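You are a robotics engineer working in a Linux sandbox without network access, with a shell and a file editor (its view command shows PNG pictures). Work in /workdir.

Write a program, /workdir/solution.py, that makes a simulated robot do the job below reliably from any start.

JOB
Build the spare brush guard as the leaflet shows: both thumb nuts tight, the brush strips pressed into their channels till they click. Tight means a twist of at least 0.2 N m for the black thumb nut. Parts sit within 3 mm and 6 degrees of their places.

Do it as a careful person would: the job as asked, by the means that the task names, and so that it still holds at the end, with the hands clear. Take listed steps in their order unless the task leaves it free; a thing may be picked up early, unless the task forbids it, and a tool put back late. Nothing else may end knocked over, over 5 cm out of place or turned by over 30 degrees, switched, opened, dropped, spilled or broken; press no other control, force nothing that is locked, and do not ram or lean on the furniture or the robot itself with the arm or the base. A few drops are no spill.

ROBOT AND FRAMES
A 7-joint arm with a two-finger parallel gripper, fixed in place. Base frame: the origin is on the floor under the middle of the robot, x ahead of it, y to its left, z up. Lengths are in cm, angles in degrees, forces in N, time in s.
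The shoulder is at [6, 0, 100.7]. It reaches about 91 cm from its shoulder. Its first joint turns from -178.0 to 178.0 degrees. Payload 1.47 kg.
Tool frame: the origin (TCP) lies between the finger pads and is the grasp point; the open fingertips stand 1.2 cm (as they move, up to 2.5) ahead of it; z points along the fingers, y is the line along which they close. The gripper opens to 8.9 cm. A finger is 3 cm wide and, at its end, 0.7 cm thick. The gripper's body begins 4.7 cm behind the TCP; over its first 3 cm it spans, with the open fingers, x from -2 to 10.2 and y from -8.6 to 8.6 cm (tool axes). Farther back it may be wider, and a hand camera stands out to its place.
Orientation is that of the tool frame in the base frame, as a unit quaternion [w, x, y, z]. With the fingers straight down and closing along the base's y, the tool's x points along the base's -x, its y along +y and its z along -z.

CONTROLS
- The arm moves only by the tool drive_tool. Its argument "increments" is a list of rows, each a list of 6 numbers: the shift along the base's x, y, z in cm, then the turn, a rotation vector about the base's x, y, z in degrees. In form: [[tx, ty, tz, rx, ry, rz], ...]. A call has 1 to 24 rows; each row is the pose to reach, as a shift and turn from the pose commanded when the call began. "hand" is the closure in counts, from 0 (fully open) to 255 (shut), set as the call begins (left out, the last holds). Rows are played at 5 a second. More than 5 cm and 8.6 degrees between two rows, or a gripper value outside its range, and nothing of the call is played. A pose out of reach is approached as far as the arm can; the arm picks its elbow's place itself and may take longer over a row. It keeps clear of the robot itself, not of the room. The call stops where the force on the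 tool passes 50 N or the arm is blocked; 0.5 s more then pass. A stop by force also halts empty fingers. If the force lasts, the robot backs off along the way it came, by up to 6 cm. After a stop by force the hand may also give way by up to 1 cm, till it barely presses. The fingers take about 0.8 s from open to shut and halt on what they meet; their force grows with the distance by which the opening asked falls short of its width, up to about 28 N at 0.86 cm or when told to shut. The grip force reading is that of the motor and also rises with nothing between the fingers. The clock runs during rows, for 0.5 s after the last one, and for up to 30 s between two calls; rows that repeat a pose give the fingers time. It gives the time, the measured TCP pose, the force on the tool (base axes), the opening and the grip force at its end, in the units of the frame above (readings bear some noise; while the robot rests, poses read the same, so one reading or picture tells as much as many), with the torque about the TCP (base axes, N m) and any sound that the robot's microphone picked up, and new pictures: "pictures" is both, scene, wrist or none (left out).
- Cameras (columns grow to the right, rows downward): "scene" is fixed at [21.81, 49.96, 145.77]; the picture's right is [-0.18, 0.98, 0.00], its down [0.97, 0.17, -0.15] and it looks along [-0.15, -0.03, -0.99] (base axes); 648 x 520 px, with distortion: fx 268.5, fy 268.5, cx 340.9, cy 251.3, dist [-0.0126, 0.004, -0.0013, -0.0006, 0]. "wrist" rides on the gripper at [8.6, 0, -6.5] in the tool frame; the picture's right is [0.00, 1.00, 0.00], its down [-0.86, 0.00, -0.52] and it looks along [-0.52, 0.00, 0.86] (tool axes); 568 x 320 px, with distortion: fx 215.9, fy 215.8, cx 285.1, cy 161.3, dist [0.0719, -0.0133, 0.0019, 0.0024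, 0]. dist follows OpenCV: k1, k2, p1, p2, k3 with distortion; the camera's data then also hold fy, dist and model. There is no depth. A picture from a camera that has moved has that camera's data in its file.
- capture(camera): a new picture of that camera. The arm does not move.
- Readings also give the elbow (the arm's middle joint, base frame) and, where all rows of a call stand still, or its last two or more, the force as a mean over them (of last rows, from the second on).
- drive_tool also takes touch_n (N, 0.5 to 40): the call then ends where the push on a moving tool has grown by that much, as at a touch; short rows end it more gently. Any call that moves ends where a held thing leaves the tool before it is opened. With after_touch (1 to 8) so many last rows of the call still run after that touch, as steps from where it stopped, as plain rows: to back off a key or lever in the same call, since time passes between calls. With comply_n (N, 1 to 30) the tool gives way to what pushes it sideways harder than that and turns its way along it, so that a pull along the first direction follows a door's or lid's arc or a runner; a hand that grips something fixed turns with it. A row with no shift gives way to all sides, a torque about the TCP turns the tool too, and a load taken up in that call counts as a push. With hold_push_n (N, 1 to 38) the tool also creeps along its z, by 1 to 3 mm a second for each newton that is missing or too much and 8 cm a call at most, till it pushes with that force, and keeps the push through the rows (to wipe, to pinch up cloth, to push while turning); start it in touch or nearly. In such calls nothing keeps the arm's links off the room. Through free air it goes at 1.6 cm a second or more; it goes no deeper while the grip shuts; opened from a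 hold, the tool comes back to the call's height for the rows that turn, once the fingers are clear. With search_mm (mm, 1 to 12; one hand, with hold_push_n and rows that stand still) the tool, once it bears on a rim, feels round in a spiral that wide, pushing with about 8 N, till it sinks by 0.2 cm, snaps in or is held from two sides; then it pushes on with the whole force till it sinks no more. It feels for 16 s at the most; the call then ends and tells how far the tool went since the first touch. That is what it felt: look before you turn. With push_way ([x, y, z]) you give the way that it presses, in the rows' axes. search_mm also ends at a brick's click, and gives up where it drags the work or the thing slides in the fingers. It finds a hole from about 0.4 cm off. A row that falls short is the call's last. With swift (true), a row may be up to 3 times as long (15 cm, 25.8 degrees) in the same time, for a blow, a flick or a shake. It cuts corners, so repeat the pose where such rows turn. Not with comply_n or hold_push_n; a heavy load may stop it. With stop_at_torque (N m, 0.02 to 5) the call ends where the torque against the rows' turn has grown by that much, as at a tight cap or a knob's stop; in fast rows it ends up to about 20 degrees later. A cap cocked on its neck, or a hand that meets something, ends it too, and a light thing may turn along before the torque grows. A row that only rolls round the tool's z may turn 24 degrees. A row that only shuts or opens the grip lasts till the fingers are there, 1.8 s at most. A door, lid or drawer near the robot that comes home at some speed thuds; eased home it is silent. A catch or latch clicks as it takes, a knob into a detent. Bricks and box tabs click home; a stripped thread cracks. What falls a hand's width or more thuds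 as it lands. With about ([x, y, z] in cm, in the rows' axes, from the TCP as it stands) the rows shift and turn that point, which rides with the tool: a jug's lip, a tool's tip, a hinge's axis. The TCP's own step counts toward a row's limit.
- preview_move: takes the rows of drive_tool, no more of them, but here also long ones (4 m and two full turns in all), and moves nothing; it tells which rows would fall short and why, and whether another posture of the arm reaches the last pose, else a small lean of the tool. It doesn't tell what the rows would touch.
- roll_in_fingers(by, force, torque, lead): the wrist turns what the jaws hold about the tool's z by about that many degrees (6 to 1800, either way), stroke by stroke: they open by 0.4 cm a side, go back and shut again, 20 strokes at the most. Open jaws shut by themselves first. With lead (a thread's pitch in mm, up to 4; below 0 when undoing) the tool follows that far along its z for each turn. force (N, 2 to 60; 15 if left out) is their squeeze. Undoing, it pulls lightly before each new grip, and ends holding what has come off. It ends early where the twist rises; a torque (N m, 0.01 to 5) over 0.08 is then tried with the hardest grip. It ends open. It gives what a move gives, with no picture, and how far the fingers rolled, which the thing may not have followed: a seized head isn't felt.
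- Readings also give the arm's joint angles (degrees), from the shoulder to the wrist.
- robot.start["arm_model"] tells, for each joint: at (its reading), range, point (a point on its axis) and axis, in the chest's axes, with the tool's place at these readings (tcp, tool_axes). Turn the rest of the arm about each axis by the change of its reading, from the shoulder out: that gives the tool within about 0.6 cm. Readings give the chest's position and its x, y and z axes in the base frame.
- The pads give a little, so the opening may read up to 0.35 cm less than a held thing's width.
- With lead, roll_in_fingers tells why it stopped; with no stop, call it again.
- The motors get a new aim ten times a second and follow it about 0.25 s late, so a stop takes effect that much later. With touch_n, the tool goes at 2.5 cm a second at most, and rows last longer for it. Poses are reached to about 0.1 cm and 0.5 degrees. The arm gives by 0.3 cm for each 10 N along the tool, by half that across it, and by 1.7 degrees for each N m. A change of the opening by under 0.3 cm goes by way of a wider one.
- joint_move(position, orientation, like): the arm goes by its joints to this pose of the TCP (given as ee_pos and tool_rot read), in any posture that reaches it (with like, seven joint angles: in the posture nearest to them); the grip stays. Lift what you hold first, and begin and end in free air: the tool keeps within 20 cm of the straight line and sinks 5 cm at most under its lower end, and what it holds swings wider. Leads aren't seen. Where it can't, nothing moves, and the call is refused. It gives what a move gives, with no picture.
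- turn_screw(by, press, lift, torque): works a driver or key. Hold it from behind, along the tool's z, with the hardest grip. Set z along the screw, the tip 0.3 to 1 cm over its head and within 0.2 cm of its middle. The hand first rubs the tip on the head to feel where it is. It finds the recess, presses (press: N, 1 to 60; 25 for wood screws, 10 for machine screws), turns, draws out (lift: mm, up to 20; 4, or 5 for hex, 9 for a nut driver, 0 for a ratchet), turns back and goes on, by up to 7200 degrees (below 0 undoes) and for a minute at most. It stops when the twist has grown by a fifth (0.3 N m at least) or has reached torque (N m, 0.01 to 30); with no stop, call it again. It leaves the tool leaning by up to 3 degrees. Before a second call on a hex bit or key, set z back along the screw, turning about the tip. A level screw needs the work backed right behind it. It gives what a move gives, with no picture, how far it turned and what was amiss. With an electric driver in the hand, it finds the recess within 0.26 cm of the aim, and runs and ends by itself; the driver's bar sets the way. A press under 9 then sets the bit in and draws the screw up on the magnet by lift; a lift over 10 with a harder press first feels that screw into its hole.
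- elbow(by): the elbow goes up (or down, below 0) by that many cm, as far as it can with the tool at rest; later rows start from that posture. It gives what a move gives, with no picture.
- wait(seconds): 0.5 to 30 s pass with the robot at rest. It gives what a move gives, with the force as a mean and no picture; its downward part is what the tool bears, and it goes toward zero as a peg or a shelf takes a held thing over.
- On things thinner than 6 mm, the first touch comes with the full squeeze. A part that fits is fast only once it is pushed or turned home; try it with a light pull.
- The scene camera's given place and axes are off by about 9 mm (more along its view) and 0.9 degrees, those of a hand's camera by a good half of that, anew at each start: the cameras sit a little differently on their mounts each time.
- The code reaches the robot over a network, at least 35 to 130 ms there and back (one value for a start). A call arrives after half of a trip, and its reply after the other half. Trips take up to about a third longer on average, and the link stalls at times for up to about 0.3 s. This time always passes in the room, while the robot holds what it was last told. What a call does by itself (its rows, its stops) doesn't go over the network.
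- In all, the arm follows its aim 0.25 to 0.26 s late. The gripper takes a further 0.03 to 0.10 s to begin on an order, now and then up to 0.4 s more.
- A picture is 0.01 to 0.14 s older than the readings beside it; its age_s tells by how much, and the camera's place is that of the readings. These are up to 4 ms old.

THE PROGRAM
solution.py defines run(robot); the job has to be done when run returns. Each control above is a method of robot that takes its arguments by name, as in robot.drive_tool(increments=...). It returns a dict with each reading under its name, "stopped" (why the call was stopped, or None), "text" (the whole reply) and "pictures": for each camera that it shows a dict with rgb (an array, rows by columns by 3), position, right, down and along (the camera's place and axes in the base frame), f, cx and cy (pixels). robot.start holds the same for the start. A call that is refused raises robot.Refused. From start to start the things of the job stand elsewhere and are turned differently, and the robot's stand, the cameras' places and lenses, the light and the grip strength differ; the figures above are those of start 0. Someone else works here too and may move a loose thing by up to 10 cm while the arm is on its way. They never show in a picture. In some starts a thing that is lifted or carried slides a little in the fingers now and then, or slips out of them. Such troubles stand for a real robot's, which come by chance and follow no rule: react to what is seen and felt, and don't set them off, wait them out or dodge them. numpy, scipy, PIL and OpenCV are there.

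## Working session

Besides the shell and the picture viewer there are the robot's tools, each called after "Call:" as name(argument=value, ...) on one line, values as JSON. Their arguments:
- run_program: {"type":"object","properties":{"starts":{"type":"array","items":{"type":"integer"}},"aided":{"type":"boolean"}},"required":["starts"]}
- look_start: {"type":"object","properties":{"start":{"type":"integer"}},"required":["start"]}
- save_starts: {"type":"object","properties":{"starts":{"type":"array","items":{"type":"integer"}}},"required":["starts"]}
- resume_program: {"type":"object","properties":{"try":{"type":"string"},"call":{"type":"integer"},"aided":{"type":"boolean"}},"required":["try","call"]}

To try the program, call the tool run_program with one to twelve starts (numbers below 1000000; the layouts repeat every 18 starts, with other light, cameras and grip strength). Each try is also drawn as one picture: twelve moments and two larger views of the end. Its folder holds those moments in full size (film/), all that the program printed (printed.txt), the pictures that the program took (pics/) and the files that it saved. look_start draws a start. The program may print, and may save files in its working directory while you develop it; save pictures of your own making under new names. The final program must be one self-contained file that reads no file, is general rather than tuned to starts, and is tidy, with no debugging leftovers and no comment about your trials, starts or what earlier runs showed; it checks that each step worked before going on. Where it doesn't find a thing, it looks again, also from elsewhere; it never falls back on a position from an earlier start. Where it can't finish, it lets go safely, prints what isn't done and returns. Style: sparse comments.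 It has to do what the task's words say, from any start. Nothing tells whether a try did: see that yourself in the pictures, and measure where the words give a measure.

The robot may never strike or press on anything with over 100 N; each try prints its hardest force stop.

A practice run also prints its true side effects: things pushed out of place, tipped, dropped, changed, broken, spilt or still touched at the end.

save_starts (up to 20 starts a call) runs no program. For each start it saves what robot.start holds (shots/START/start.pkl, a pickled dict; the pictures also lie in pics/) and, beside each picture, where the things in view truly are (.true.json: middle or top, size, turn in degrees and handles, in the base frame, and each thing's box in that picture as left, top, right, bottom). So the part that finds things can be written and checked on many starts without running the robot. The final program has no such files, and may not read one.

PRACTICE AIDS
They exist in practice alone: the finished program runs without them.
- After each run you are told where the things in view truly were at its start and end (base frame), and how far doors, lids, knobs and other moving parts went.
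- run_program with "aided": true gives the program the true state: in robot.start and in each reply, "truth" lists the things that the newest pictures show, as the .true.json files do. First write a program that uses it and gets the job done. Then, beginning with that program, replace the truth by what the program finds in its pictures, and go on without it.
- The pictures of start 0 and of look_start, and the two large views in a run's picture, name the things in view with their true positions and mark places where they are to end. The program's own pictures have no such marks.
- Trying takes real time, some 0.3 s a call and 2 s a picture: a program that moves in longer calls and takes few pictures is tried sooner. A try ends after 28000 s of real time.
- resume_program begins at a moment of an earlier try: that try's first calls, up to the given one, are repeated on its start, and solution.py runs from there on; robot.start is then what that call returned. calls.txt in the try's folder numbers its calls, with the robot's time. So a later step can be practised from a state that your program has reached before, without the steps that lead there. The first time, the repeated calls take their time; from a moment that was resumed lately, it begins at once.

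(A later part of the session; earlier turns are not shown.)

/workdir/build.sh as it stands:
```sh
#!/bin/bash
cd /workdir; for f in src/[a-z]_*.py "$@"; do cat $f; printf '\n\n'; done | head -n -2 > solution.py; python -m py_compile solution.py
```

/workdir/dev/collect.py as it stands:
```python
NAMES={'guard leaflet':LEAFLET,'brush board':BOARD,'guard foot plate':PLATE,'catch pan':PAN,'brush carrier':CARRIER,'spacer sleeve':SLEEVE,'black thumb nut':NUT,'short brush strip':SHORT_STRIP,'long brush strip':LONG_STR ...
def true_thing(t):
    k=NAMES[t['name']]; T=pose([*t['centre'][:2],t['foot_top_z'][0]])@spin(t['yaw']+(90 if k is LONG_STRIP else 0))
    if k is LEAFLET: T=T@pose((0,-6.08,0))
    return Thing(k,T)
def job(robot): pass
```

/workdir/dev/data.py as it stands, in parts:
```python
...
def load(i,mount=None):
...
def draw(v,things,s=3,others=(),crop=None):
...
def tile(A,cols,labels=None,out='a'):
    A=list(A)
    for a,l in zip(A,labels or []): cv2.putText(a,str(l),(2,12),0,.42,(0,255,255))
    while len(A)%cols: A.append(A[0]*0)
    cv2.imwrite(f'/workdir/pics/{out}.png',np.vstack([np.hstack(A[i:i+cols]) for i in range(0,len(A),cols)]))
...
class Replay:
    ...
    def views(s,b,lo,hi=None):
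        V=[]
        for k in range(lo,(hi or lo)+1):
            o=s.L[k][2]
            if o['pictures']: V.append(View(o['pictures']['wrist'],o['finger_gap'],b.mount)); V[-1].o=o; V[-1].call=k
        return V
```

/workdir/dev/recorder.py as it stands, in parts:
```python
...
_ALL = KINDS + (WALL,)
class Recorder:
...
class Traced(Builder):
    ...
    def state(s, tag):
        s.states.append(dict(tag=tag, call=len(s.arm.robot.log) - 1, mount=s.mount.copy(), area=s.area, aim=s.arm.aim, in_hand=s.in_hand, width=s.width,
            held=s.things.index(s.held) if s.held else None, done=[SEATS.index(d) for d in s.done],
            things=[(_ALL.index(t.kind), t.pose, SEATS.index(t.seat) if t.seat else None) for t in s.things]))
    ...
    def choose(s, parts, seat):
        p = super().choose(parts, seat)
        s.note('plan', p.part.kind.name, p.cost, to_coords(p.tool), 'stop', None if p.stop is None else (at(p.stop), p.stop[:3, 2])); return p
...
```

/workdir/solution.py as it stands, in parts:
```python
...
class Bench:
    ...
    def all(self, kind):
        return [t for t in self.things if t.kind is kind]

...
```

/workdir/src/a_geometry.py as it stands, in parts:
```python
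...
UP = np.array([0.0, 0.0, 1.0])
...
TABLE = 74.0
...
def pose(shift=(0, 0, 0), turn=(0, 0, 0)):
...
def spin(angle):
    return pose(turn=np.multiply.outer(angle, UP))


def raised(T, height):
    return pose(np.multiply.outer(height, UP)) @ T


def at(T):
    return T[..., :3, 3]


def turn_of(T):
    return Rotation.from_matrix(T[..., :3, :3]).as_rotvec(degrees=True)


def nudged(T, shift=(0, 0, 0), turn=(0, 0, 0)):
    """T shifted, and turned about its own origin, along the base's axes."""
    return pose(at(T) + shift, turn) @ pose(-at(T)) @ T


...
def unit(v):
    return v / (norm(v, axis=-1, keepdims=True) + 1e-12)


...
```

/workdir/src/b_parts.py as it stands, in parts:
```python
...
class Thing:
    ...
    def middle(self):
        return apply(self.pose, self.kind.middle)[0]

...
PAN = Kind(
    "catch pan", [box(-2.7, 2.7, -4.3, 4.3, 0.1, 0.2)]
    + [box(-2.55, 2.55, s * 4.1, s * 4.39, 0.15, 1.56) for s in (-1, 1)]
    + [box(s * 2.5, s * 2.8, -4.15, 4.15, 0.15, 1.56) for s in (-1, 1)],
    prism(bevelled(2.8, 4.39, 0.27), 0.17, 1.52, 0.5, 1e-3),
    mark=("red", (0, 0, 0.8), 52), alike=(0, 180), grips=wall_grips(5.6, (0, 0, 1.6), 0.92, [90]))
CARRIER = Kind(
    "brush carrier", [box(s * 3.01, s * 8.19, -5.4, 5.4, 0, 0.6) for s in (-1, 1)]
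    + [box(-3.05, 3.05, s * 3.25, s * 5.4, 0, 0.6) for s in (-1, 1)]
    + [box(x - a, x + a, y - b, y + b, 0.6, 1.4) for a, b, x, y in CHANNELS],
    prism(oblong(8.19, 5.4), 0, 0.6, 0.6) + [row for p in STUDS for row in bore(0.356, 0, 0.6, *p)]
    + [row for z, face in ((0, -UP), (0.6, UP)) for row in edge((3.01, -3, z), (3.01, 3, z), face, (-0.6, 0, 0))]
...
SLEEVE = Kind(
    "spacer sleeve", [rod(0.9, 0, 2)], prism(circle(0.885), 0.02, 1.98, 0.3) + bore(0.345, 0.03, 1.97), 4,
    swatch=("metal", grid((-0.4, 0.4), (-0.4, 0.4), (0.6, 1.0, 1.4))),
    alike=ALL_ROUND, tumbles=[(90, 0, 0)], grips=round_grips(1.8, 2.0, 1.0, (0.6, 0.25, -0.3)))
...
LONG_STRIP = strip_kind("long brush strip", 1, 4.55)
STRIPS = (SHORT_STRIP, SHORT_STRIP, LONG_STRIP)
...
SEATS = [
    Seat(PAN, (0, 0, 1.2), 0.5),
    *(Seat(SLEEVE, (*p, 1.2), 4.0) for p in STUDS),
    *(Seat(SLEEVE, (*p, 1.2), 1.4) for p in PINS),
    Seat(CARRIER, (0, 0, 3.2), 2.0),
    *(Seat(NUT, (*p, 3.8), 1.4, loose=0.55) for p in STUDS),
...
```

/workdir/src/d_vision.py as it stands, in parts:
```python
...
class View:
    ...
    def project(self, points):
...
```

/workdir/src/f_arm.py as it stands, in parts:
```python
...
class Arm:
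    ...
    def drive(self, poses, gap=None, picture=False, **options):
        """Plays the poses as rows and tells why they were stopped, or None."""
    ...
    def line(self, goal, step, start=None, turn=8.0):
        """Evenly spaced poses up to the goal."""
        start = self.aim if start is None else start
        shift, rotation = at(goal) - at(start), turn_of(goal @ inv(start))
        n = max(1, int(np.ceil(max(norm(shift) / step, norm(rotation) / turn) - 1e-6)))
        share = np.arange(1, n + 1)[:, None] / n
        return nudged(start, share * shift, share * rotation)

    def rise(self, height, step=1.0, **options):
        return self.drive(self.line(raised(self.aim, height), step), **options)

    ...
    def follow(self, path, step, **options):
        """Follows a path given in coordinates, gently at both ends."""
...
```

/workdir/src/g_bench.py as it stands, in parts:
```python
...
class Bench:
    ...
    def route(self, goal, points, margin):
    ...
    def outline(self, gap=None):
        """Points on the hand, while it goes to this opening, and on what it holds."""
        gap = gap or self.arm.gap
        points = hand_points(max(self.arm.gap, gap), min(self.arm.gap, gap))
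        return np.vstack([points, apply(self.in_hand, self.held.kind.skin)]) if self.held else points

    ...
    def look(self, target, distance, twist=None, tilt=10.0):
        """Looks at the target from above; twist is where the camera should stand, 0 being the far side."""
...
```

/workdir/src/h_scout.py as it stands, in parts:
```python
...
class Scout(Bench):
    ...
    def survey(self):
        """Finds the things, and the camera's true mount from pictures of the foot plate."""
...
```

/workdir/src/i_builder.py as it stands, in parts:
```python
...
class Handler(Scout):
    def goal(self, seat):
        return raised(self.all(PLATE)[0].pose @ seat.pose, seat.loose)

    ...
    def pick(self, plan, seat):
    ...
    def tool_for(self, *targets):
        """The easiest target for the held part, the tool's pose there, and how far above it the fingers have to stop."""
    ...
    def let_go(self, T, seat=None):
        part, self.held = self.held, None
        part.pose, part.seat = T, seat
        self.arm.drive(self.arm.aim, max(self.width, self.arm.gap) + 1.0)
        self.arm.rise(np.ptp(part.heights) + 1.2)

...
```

```bash
cd /workdir && cat > dev/drops.py <<'E'
def run(robot):
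    r = Recorder(robot); b = Traced(r); a=b.arm; rng=np.random.default_rng(int(robot.start['pictures']['wrist']['rgb'].sum()))
    b.note=lambda *a:None; cases=[]
    def truths(views,name): return list({tuple(t['centre']):t for v in views for t in v if t['name'].endswith(name)}.values())
    try:
        b.survey()
        for k in (1,6,3,2,7,4,9,8,0,5):
          try:
            seat=SEATS[k]; kind=seat.kind
            parts=[t for t in b.all(kind) if not hasattr(t,'dropped')]
            plan=b.pick(b.choose(parts,seat),seat); part=b.held; part.dropped=True
            tool=b.tool_for(b.goal(seat))[1]; goal=raised(tool,seat.entry+1.3)
            path=b.route(goal,b.outline(),1.1); n=len(path)
            big=kind in (PAN,CARRIER)
            cut=max(3,int(n*rng.uniform(*((.55,.95) if big else (.3,.6) if kind in STRIPS else (.25,1)))))
            path=path[:cut]; path[2:,2]+=0 if big else rng.uniform(0,3)
            if kind is SLEEVE or kind in STRIPS: path[:,3:5]+=np.linspace(0,1,cut)[:,None]*unit(a.aim[:2,0])*12
            a.follow(path,2.0)
            a.drive(a.line(nudged(a.aim,unit((path[-1]-path[-3])[:3]*[1,1,0])*(0 if big else 2.5)+UP*.5),1.0),min(8.9,b.width+6)); b.held=None; a.rise(9,2); b.things.remove(part)
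            b.state('drop'); lo=len(r.log); place=at(a.tool)
            for way in ((-70, 10), (0, -15), (70, 10)): b.look((*place[:2], TABLE + 1), 28, *way)
            T=truths([o['truth'] for _,_,o in r.log[lo:] if o['pictures']],kind.name)
            T=[t for t in T if all(norm(t['centre']-o.middle)>1 for o in b.all(kind))]
            if not T: print(kind.name,'lost'); continue
            t=T[0]; mid=len(r.log)
            rest=kind.rests[1] if t['tilt']>45 and not big else np.eye(4)
            part.pose=pose(t['centre'])@spin(t['yaw']+90*(kind is LONG_STRIP))@pose(turn=turn_of(rest))@pose(-kind.middle); b.things.append(part)
            for way in ((115,30),(35,25),(-35,-25),(-115,30)): b.look(t['centre'],19,*way)
            cases.append((_ALL.index(kind),lo,mid,len(r.log)-1,t)); print(kind.name[-6:],t['tilt'],t['foot_top_z'][0],end=' | ')
          except Trouble as e:
            print('T',str(e)[:40],end=' | ')
            if b.held: p=b.held; b.let_go(a.tool@b.in_hand); b.things.remove(p)
          except ValueError: pass
    finally:
        _pk.dump(r.log, open('log.pkl', 'wb')); _pk.dump(b.states, open('states.pkl', 'wb')); _pk.dump(cases, open('cases.pkl', 'wb'))
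E
./build.sh dev/recorder.py dev/drops.py
```

```text
(no output)
```

Call:
run_program(starts=[20,23,25,26,28,29,31,34], aided=true)

```text
start 20: the program ran to its end; ended at 403 s after 216 calls; force stops 0; side effects: none; picture: runs/020_start20/film.png
truly, at the start (base frame, cm): guard foot plate middle [32.4, 52.3, 76.6], turned -45.0 degrees; catch pan middle [2.3, 63.7, 74.8], turned 140.0 degrees; spacer sleeve middle [13.7, 52.6, 75.0], turned 89.0 degrees; spacer sleeve middle [42.4, 39.6, 75.6], turned 36.0 degrees; spacer sleeve middle [46.6, 49.3, 75.0], turned -116.0 degrees; spacer sleeve middle [62.1, 32.9, 75.6], turned 166.0 degrees; brush carrier middle [16.3, 68.6, 74.7], turned 124.0 degrees; black thumb nut middle [23.0, 45.5, 74.8], turned -101.0 degrees; black thumb nut middle [29.8, 41.0, 74.8], turned 160.0 degrees; long brush strip middle [50.4, 38.9, 77.9], turned -128.0 degrees; short brush strip middle [46.0, 35.6, 77.9], turned -38.0 degrees; short brush strip middle [54.6, 28.9, 77.9], turned -38.0 degrees; brush board middle [48.8, 30.3, 74.6], turned -38.0 degrees; guard leaflet middle [46.6, 63.5, 88.7], turned -46.0 degrees
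truly, at the end (base frame, cm): guard foot plate middle [32.4, 52.3, 76.6], turned -45.0 degrees; catch pan middle [2.3, 63.7, 74.8], turned 140.0 degrees; spacer sleeve middle [21.0, 44.4, 74.9], turned 16.0 degrees; spacer sleeve middle [43.3, 45.0, 74.9], turned 38.0 degrees; spacer sleeve middle [45.2, 45.7, 74.9], turned 18.0 degrees; spacer sleeve middle [33.5, 52.7, 76.2], turned 146.0 degrees; brush carrier middle [30.4, 53.6, 77.8], turned -21.0 degrees; black thumb nut middle [27.7, 55.5, 76.1], turned -77.0 degrees; black thumb nut middle [28.6, 42.3, 74.8], turned 36.0 degrees; long brush strip middle [36.6, 39.8, 75.8], turned 127.0 degrees; short brush strip middle [46.0, 35.6, 77.9], turned -38.0 degrees; short brush strip middle [35.8, 28.6, 75.1], turned -47.0 degrees; guard leaflet middle [46.6, 63.5, 88.7], turned -46.0 degrees; brush board middle [48.8, 30.2, 74.6], turned -38.0 degrees
truly, parts that move: sample box left lid wing turns from 90 (shut) to 0 (open) degrees: 0 at the start, 0 to 0 on the way, 0 at the end
sleeve 0 75.2 | mb nut 0 75.2 | sleeve 90 73.7 | sleeve 88 74.9 | mb nut 180 74.0 | sleeve 90 73.7 |  strip 90 74.5 |  strip 89 73.9 | T there is no way to grip the catch pan | arrier 3 76.6 |

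start 23: the program ran to its end; ended at 348 s after 202 calls; force stops 0; side effects: none; picture: runs/020_start23/film.png
truly, at the start (base frame, cm): guard foot plate middle [37.9, 55.2, 76.6], turned -63.0 degrees; catch pan middle [23.1, 46.0, 74.8], turned -45.0 degrees; spacer sleeve middle [71.8, 35.9, 75.0], turned -132.0 degrees; spacer sleeve middle [50.5, 48.4, 75.0], turned 112.0 degrees; spacer sleeve middle [47.0, 38.2, 75.0], turned 137.0 degrees; spacer sleeve middle [63.4, 16.1, 75.0], turned -110.0 degrees; brush carrier middle [23.6, 68.3, 74.7], turned 32.0 degrees; black thumb nut middle [37.0, 29.2, 74.8], turned 117.0 degrees; black thumb nut middle [31.0, 42.6, 74.8], turned 46.0 degrees; long brush strip middle [59.2, 35.9, 77.9], turned -135.0 degrees; short brush strip middle [54.4, 33.2, 77.9], turned -45.0 degrees; short brush strip middle [62.2, 25.5, 77.9], turned -45.0 degrees
truly, at the end (base frame, cm): guard foot plate middle [37.9, 55.2, 76.6], turned -63.0 degrees; catch pan middle [30.7, 50.6, 75.7], turned -56.0 degrees; spacer sleeve middle [65.6, 31.7, 75.6], turned -104.0 degrees; spacer sleeve middle [44.4, 32.5, 74.9], turned 135.0 degrees; brush carrier middle [35.3, 57.5, 77.2], turned -51.0 degrees; long brush strip middle [55.3, 46.5, 74.9], turned 65.0 degrees; short brush strip middle [54.5, 33.3, 77.9], turned -45.0 degrees; short brush strip middle [40.2, 37.2, 77.3], turned -58.0 degrees; guard leaflet middle [59.1, 57.5, 88.7], turned -44.0 degrees; brush board middle [56.6, 27.6, 74.6], turned -45.0 degrees
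truly, parts that move: sample box left back ear turns from 90 (shut) to 0 (open) degrees: 0 at the start, 0 to 0 on the way, 0 at the end; sample box left lid wing turns from 90 (shut) to 0 (open) degrees: 0 at the start, 0 to 0 on the way, 0 at the end
sleeve 0 75.2 | T the thumb nut is not where it was | sleeve 90 73.8 | sleeve 90 73.9 | T the thumb nut is not where it was | sleeve 0 74.6 |  strip 0 74.0 |  strip 95 74.0 | ch pan 12 74.0 | arrier 12 75.0 |

start 25: the program ran to its end; ended at 451 s after 249 calls; force stops 0; side effects: none; picture: runs/020_start25/film.png
truly, at the start (base frame, cm): guard foot plate middle [35.3, 40.6, 76.6], turned -43.0 degrees; catch pan middle [15.0, 48.4, 74.8], turned 39.0 degrees; spacer sleeve middle [34.9, 27.3, 75.0], turned -157.0 degrees; spacer sleeve middle [51.3, 9.2, 75.6], turned 19.0 degrees; spacer sleeve middle [28.6, 27.7, 75.0], turned -124.0 degrees; spacer sleeve middle [48.4, 40.8, 75.0], turned -61.0 degrees; brush carrier middle [21.4, 60.3, 74.7], turned -54.0 degrees; black thumb nut middle [71.0, 25.4, 74.8], turned 30.0 degrees; black thumb nut middle [25.5, 35.5, 74.8], turned 70.0 degrees; long brush strip middle [52.2, 28.9, 77.9], turned -135.0 degrees; short brush strip middle [47.4, 26.2, 77.9], turned -45.0 degrees; short brush strip middle [55.2, 18.4, 77.9], turned -45.0 degrees; brush board middle [49.5, 20.5, 74.6], turned -45.0 degrees; guard leaflet middle [46.9, 55.2, 88.7], turned -45.0 degrees; moulded knob middle [70.0, -6.4, 74.8], turned -5.0 degrees
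truly, at the end (base frame, cm): guard foot plate middle [35.3, 40.6, 76.6], turned -43.0 degrees; catch pan middle [25.0, 44.7, 75.8], turned -40.0 degrees; spacer sleeve middle [33.3, 37.8, 76.2], turned -178.0 degrees; spacer sleeve middle [21.3, 46.3, 75.1], turned 106.0 degrees; spacer sleeve middle [33.4, 31.4, 74.9], turned -157.0 degrees; spacer sleeve middle [55.9, 31.1, 74.9], turned -61.0 degrees; brush carrier middle [24.6, 45.2, 77.3], turned -48.0 degrees; black thumb nut middle [59.1, 29.5, 75.3], turned 124.0 degrees; black thumb nut middle [31.6, 45.4, 76.0], turned 90.0 degrees; long brush strip middle [49.9, 36.3, 75.4], turned 30.0 degrees; short brush strip middle [47.4, 26.2, 77.9], turned -45.0 degrees; short brush strip middle [39.4, 20.6, 77.9], turned -39.0 degrees; guard leaflet middle [46.9, 55.2, 88.7], turned -45.0 degrees; brush board middle [49.5, 20.5, 74.6], turned -45.0 degrees
truly, parts that move: sample box left back ear turns from 90 (shut) to 0 (open) degrees: 0 at the start, 0 to 0 on the way, 0 at the end; sample box left lid wing turns from 90 (shut) to 0 (open) degrees: 0 at the start, 0 to 0 on the way, 0 at the end
sleeve 0 75.2 | mb nut 0 75.2 | sleeve 180 74.0 | sleeve 90 73.7 | mb nut 90 73.9 | sleeve 90 73.7 |  strip 0 74.6 |  strip 96 74.0 | ch pan 29 74.0 | arrier 8 75.4 |

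start 26: the program ran to its end; ended at 351 s after 203 calls; force stops 0; side effects: none; picture: runs/020_start26/film.png
truly, at the start (base frame, cm): guard foot plate middle [45.1, 35.0, 76.6], turned 43.0 degrees; catch pan middle [26.5, 39.1, 74.8], turned 139.0 degrees; spacer sleeve middle [52.0, 23.8, 75.6], turned -50.0 degrees; spacer sleeve middle [47.2, 10.4, 75.0], turned 119.0 degrees; spacer sleeve middle [57.3, 11.6, 75.6], turned -39.0 degrees; spacer sleeve middle [52.9, 7.3, 75.0], turned -109.0 degrees; brush carrier middle [32.9, 53.2, 74.7], turned -45.0 degrees; black thumb nut middle [58.5, 32.9, 74.8], turned 88.0 degrees; black thumb nut middle [72.7, 25.8, 74.8], turned 19.0 degrees; long brush strip middle [62.8, 25.3, 77.9], turned -135.0 degrees; short brush strip middle [58.0, 22.6, 77.9], turned -45.0 degrees; short brush strip middle [65.8, 14.9, 77.9], turned -45.0 degrees; brush board middle [60.1, 17.0, 74.6], turned -45.0 degrees
truly, at the end (base frame, cm): guard foot plate middle [45.1, 35.0, 76.6], turned 43.0 degrees; catch pan middle [26.5, 39.1, 74.8], turned 139.0 degrees; spacer sleeve middle [50.4, 25.0, 75.0], turned 85.0 degrees; spacer sleeve middle [44.1, 14.9, 74.9], turned 141.0 degrees; spacer sleeve middle [44.9, 19.4, 75.0], turned -45.0 degrees; spacer sleeve middle [52.5, 38.5, 76.1], turned -171.0 degrees; brush carrier middle [44.2, 34.3, 78.5], turned 32.0 degrees; black thumb nut middle [44.4, 33.7, 76.0], turned 106.0 degrees; long brush strip middle [61.0, 23.5, 76.2], turned -135.0 degrees; short brush strip middle [55.8, 20.5, 75.5], turned -46.0 degrees; short brush strip middle [45.7, 22.9, 77.0], turned 174.0 degrees; guard leaflet middle [55.7, 54.6, 88.7], turned -46.0 degrees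; brush board middle [60.1, 17.0, 74.6], turned -45.0 degrees
truly, parts that move: sample box left back ear turns from 90 (shut) to 0 (open) degrees: 0 at the start, 0 to 0 on the way, 0 at the end; sample box left side turns from 90 (shut) to 0 (open) degrees: 0 at the start, 0 to 0 on the way, 0 at the end
sleeve 0 74.0 | mb nut 0 75.2 | sleeve 90 73.8 | sleeve 180 74.0 | mb nut 180 74.0 | sleeve 90 75.1 |  strip 95 74.6 | T the long brush strip is not where it was | T there is no way to grip the catch pan | arrier 22 75.2 |

start 28: the program ran to its end; ended at 421 s after 239 calls; force stops 0; side effects: none; picture: runs/020_start28/film.png
truly, at the start (base frame, cm): guard foot plate middle [32.2, 49.8, 76.6], turned 54.0 degrees; catch pan middle [8.8, 54.2, 74.8], turned 83.0 degrees; spacer sleeve middle [34.4, 29.8, 75.6], turned -74.0 degrees; spacer sleeve middle [50.2, 22.9, 75.6], turned 0.0 degrees; spacer sleeve middle [36.6, 39.7, 75.0], turned 159.0 degrees; spacer sleeve middle [25.7, 33.3, 75.0], turned 137.0 degrees; brush carrier middle [19.9, 65.7, 74.7], turned -99.0 degrees; black thumb nut middle [33.1, 25.0, 74.8], turned 138.0 degrees; black thumb nut middle [38.5, 21.7, 74.8], turned 162.0 degrees; long brush strip middle [48.6, 39.5, 77.9], turned -135.0 degrees; short brush strip middle [43.8, 36.8, 77.9], turned -45.0 degrees; short brush strip middle [51.6, 29.0, 77.9], turned -45.0 degrees; guard leaflet middle [45.9, 64.2, 88.7], turned -45.0 degrees
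truly, at the end (base frame, cm): guard foot plate middle [32.2, 49.8, 76.6], turned 54.0 degrees; catch pan middle [26.2, 53.2, 75.9], turned 61.0 degrees; spacer sleeve middle [34.0, 39.8, 74.9], turned -155.0 degrees; spacer sleeve middle [31.8, 49.9, 76.1], turned -3.0 degrees; spacer sleeve middle [37.8, 45.7, 75.0], turned -31.0 degrees; spacer sleeve middle [32.2, 37.5, 75.0], turned -178.0 degrees; brush carrier middle [30.2, 55.4, 77.4], turned -3.0 degrees; black thumb nut middle [25.8, 36.0, 75.3], turned 49.0 degrees; black thumb nut middle [36.5, 34.1, 75.4], turned 157.0 degrees; long brush strip middle [45.7, 40.6, 75.7], turned -135.0 degrees; short brush strip middle [43.8, 36.8, 77.9], turned -45.0 degrees; short brush strip middle [40.8, 33.2, 77.9], turned -13.0 degrees; guard leaflet middle [45.9, 64.2, 88.7], turned -45.0 degrees; brush board middle [46.0, 31.1, 74.6], turned -45.0 degrees
truly, parts that move: sample box left back ear turns from 90 (shut) to 0 (open) degrees: 0 at the start, 0 to 0 on the way, 0 at the end; sample box left side turns from 90 (shut) to 0 (open) degrees: 0 at the start, 0 to 0 on the way, 0 at the end
sleeve 0 74.0 | mb nut 90 74.0 | sleeve 90 73.7 | sleeve 90 75.0 | mb nut 0 74.6 | sleeve 180 74.0 |  strip 0 74.6 |  strip 89 75.1 | ch pan 16 74.0 | arrier 17 75.0 |

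start 29: the program ran to its end; ended at 345 s after 199 calls; force stops 0; side effects: none; picture: runs/020_start29/film.png
truly, at the start (base frame, cm): guard foot plate middle [42.2, 43.1, 76.6], turned -173.0 degrees; catch pan middle [20.8, 61.5, 74.8], turned 46.0 degrees; spacer sleeve middle [53.2, 52.2, 75.0], turned -152.0 degrees; spacer sleeve middle [50.9, 32.3, 75.0], turned 143.0 degrees; spacer sleeve middle [66.5, 19.1, 75.6], turned -127.0 degrees; spacer sleeve middle [49.3, 22.9, 75.0], turned 60.0 degrees; brush carrier middle [32.3, 65.8, 74.7], turned 124.0 degrees; black thumb nut middle [69.2, 14.1, 74.8], turned 128.0 degrees; black thumb nut middle [64.6, 44.4, 74.8], turned 55.0 degrees; long brush strip middle [66.3, 35.9, 77.9], turned -135.0 degrees; short brush strip middle [61.5, 33.2, 77.9], turned -45.0 degrees; short brush strip middle [69.3, 25.5, 77.9], turned -45.0 degrees
truly, at the end (base frame, cm): guard foot plate middle [42.2, 43.1, 76.6], turned -173.0 degrees; catch pan middle [40.9, 54.8, 75.9], turned -8.0 degrees; spacer sleeve middle [50.9, 32.3, 75.0], turned 143.0 degrees; spacer sleeve middle [35.5, 43.5, 76.1], turned 57.0 degrees; brush carrier middle [38.0, 60.0, 74.7], turned 160.0 degrees; black thumb nut middle [40.6, 39.5, 76.0], turned 85.0 degrees; long brush strip middle [55.0, 42.0, 75.2], turned -168.0 degrees; short brush strip middle [61.5, 33.3, 77.9], turned -45.0 degrees; short brush strip middle [57.3, 26.8, 76.4], turned -16.0 degrees; guard leaflet middle [61.0, 63.0, 88.7], turned -45.0 degrees; brush board middle [63.7, 27.6, 74.6], turned -45.0 degrees
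truly, parts that move: sample box left back ear turns from 90 (shut) to 0 (open) degrees: 0 at the start, 0 to 0 on the way, 0 at the end
T the spacer sleeve is not where it was | mb nut 0 74.6 | T the spacer sleeve is not where it was | sleeve 0 74.6 | mb nut 0 75.2 | sleeve 90 75.0 |  strip 67 74.5 |  strip 81 73.9 | ch pan 0 75.6 | arrier 0 74.0 |

start 31: the program ran to its end; ended at 400 s after 219 calls; force stops 0; side effects: none; picture: runs/020_start31/film.png
truly, at the start (base frame, cm): guard foot plate middle [32.1, 32.4, 76.6], turned -144.0 degrees; catch pan middle [6.7, 45.9, 74.8], turned 55.0 degrees; spacer sleeve middle [18.6, 34.7, 75.0], turned 170.0 degrees; spacer sleeve middle [14.0, 34.0, 75.0], turned -46.0 degrees; spacer sleeve middle [42.9, 3.7, 75.0], turned 147.0 degrees; spacer sleeve middle [33.8, 12.6, 75.0], turned -151.0 degrees; brush carrier middle [16.7, 54.7, 74.7], turned 136.0 degrees; black thumb nut middle [32.1, 50.4, 74.8], turned -180.0 degrees; black thumb nut middle [36.6, 16.2, 75.4], turned 111.0 degrees; long brush strip middle [50.2, 26.9, 77.9], turned -131.0 degrees; short brush strip middle [45.6, 23.9, 77.9], turned -41.0 degrees; short brush strip middle [53.8, 16.6, 77.9], turned -41.0 degrees; brush board middle [48.1, 18.4, 74.6], turned -41.0 degrees; guard leaflet middle [46.0, 50.5, 88.7], turned -45.0 degrees
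truly, at the end (base frame, cm): guard foot plate middle [32.1, 32.4, 76.6], turned -144.0 degrees; catch pan middle [6.7, 45.9, 74.8], turned 55.0 degrees; spacer sleeve middle [21.1, 33.0, 75.0], turned -176.0 degrees; spacer sleeve middle [15.8, 40.9, 74.9], turned 178.0 degrees; spacer sleeve middle [39.4, 21.4, 75.5], turned 78.0 degrees; spacer sleeve middle [31.3, 29.7, 76.4], turned -129.0 degrees; brush carrier middle [28.3, 40.0, 76.3], turned -154.0 degrees; black thumb nut middle [37.9, 33.0, 76.0], turned 107.0 degrees; long brush strip middle [44.9, 27.6, 76.3], turned -132.0 degrees; short brush strip middle [43.8, 21.7, 76.3], turned -40.0 degrees; short brush strip middle [45.8, 12.5, 75.1], turned -20.0 degrees; guard leaflet middle [46.0, 50.5, 88.7], turned -45.0 degrees; brush board middle [48.1, 18.4, 74.6], turned -41.0 degrees
truly, parts that move: sample box left side turns from 90 (shut) to 0 (open) degrees: 0 at the start, 0 to 0 on the way, 0 at the end
sleeve 90 74.4 | mb nut 0 75.2 | sleeve 90 73.7 | sleeve 0 74.0 | mb nut 65 73.3 | sleeve 17 75.1 |  strip 89 74.5 |  strip 79 75.1 | T there is no way to grip the catch pan | arrier 15 74.0 |

start 34: the program ran to its end; ended at 376 s after 215 calls; force stops 0; side effects: none; picture: runs/020_start34/film.png
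truly, at the start (base frame, cm): guard foot plate middle [35.7, 35.2, 76.6], turned -131.0 degrees; catch pan middle [9.5, 51.7, 74.8], turned -38.0 degrees; spacer sleeve middle [19.1, 35.2, 75.0], turned -38.0 degrees; spacer sleeve middle [58.3, 23.2, 75.6], turned 94.0 degrees; spacer sleeve middle [48.0, 7.2, 75.6], turned 172.0 degrees; spacer sleeve middle [67.8, 22.3, 75.0], turned 76.0 degrees; brush carrier middle [23.2, 55.8, 74.7], turned -47.0 degrees; black thumb nut middle [40.0, 14.1, 75.4], turned -82.0 degrees; black thumb nut middle [55.4, 6.7, 74.8], turned -111.0 degrees; long brush strip middle [50.4, 28.1, 77.9], turned -133.0 degrees; short brush strip middle [45.7, 25.3, 77.9], turned -43.0 degrees; short brush strip middle [53.7, 17.8, 77.9], turned -43.0 degrees; guard leaflet middle [44.8, 56.6, 88.7], turned -44.0 degrees; brush board middle [48.0, 19.7, 74.6], turned -43.0 degrees
truly, at the end (base frame, cm): guard foot plate middle [35.7, 35.2, 76.6], turned -131.0 degrees; catch pan middle [35.8, 35.6, 76.2], turned 55.0 degrees; spacer sleeve middle [23.4, 43.6, 75.0], turned 168.0 degrees; spacer sleeve middle [56.2, 36.6, 74.9], turned 86.0 degrees; spacer sleeve middle [42.0, 15.7, 75.6], turned -173.0 degrees; spacer sleeve middle [36.8, 28.4, 76.2], turned 87.0 degrees; brush carrier middle [31.1, 40.3, 76.7], turned -129.0 degrees; black thumb nut middle [40.0, 14.1, 75.4], turned -82.0 degrees; black thumb nut middle [60.5, 12.2, 74.8], turned -111.0 degrees; long brush strip middle [46.5, 31.7, 78.5], turned -132.0 degrees; short brush strip middle [45.7, 25.3, 77.9], turned -43.0 degrees; short brush strip middle [44.9, 15.5, 76.3], turned -29.0 degrees; guard leaflet middle [44.8, 56.6, 88.7], turned -44.0 degrees; brush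 board middle [48.0, 19.7, 74.6], turned -43.0 degrees
truly, parts that move: sample box left back ear turns from 90 (shut) to 0 (open) degrees: 0 at the start, 0 to 0 on the way, 0 at the end; sample box left side turns from 90 (shut) to 0 (open) degrees: 0 at the start, 0 to 0 on the way, 0 at the end; sample box left lid wing turns from 90 (shut) to 0 (open) degrees: 0 at the start, 0 to 0 on the way, 0 at the end
sleeve 0 74.6 | T the thumb nut is not where it was | sleeve 180 74.0 | sleeve 0 75.2 | T the thumb nut is not where it was | sleeve 90 73.8 |  strip 90 74.5 |  strip 0 75.2 | ch pan 0 75.6 | arrier 22 74.0 |
```

```bash
cd /workdir/dev; cat > cases.py <<'E'
from data import *
import time,os
def cases(kinds,runs=None):
    for d in sorted(glob.glob('/workdir/runs/020_start*')):
        s=d.split('start')[1]
        if runs and int(s) not in runs: continue
        R=Replay('020',s)
        for k,lo,mid,hi,t in pickle.load(open(d+'/cases.pkl','rb')):
            if _ALL[k] in kinds:
                b=R.at(lo,'drop'); yield f'{s}/{lo}',b,_ALL[k],t,R.views(b,lo,mid-1),R.views(b,mid,hi)
    if SLEEVE in kinds:
      for run,s,c,p in ((15,4,98,(30.8,30.2)),(17,0,68,(32.4,33.6)),(17,0,105,(51.9,39.2)),(17,0,163,(46.4,13.5))):
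        if runs and s not in runs: continue
        R=Replay(run,s); b=R.at(c,'view'); V=R.views(b,c-7,c)[-3:]
        t=[t for v in V for t in v.o['truth'] if norm(np.subtract(t['centre'][:2],p))<.5][0]
        b.things=[x for x in b.things if not(x.kind is SLEEVE and norm(x.middle[:2]-(44.06,31.56))<1)]
        yield f'{run}.{s}/{c}',b,SLEEVE,t,V,[]
def both(f):
    import multiprocessing as mp
    with mp.Pool(2) as P: return sum(P.map(f,[(20,23,25,26,4),(28,29,31,34,0)]),[])
E
cat > t14.py <<'E'
from cases import *
A=[];lab=[]
for name,b,k,t,V,C in cases([SLEEVE]):
    if 20<t['tilt']<160:
        th=Thing(k,pose(t['centre'])@pose(-k.middle))
        for v in (V+C[1:3] if C else V+V[:2]):
            im=draw(v,[],3); c=(v.project(th.middle)+.5)*3; A.append(cv2.warpAffine(im,np.array([[1,0,70-int(c[0])],[0,1,60-int(c[1])]],float),(140,120))); lab.append(name if v is V[0] else '')
tile(A,10,lab)
E
python t14.py
```

```text
Traceback (most recent call last):
  File "/workdir/dev/t14.py", line 3, in <module>
    for name,b,k,t,V,C in cases([SLEEVE]):
                          ~~~~~^^^^^^^^^^
  File "/workdir/dev/cases.py", line 9, in cases
    if _ALL[k] in kinds:
       ^^^^
NameError: name '_ALL' is not defined. Did you mean: 'WALL'?
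```

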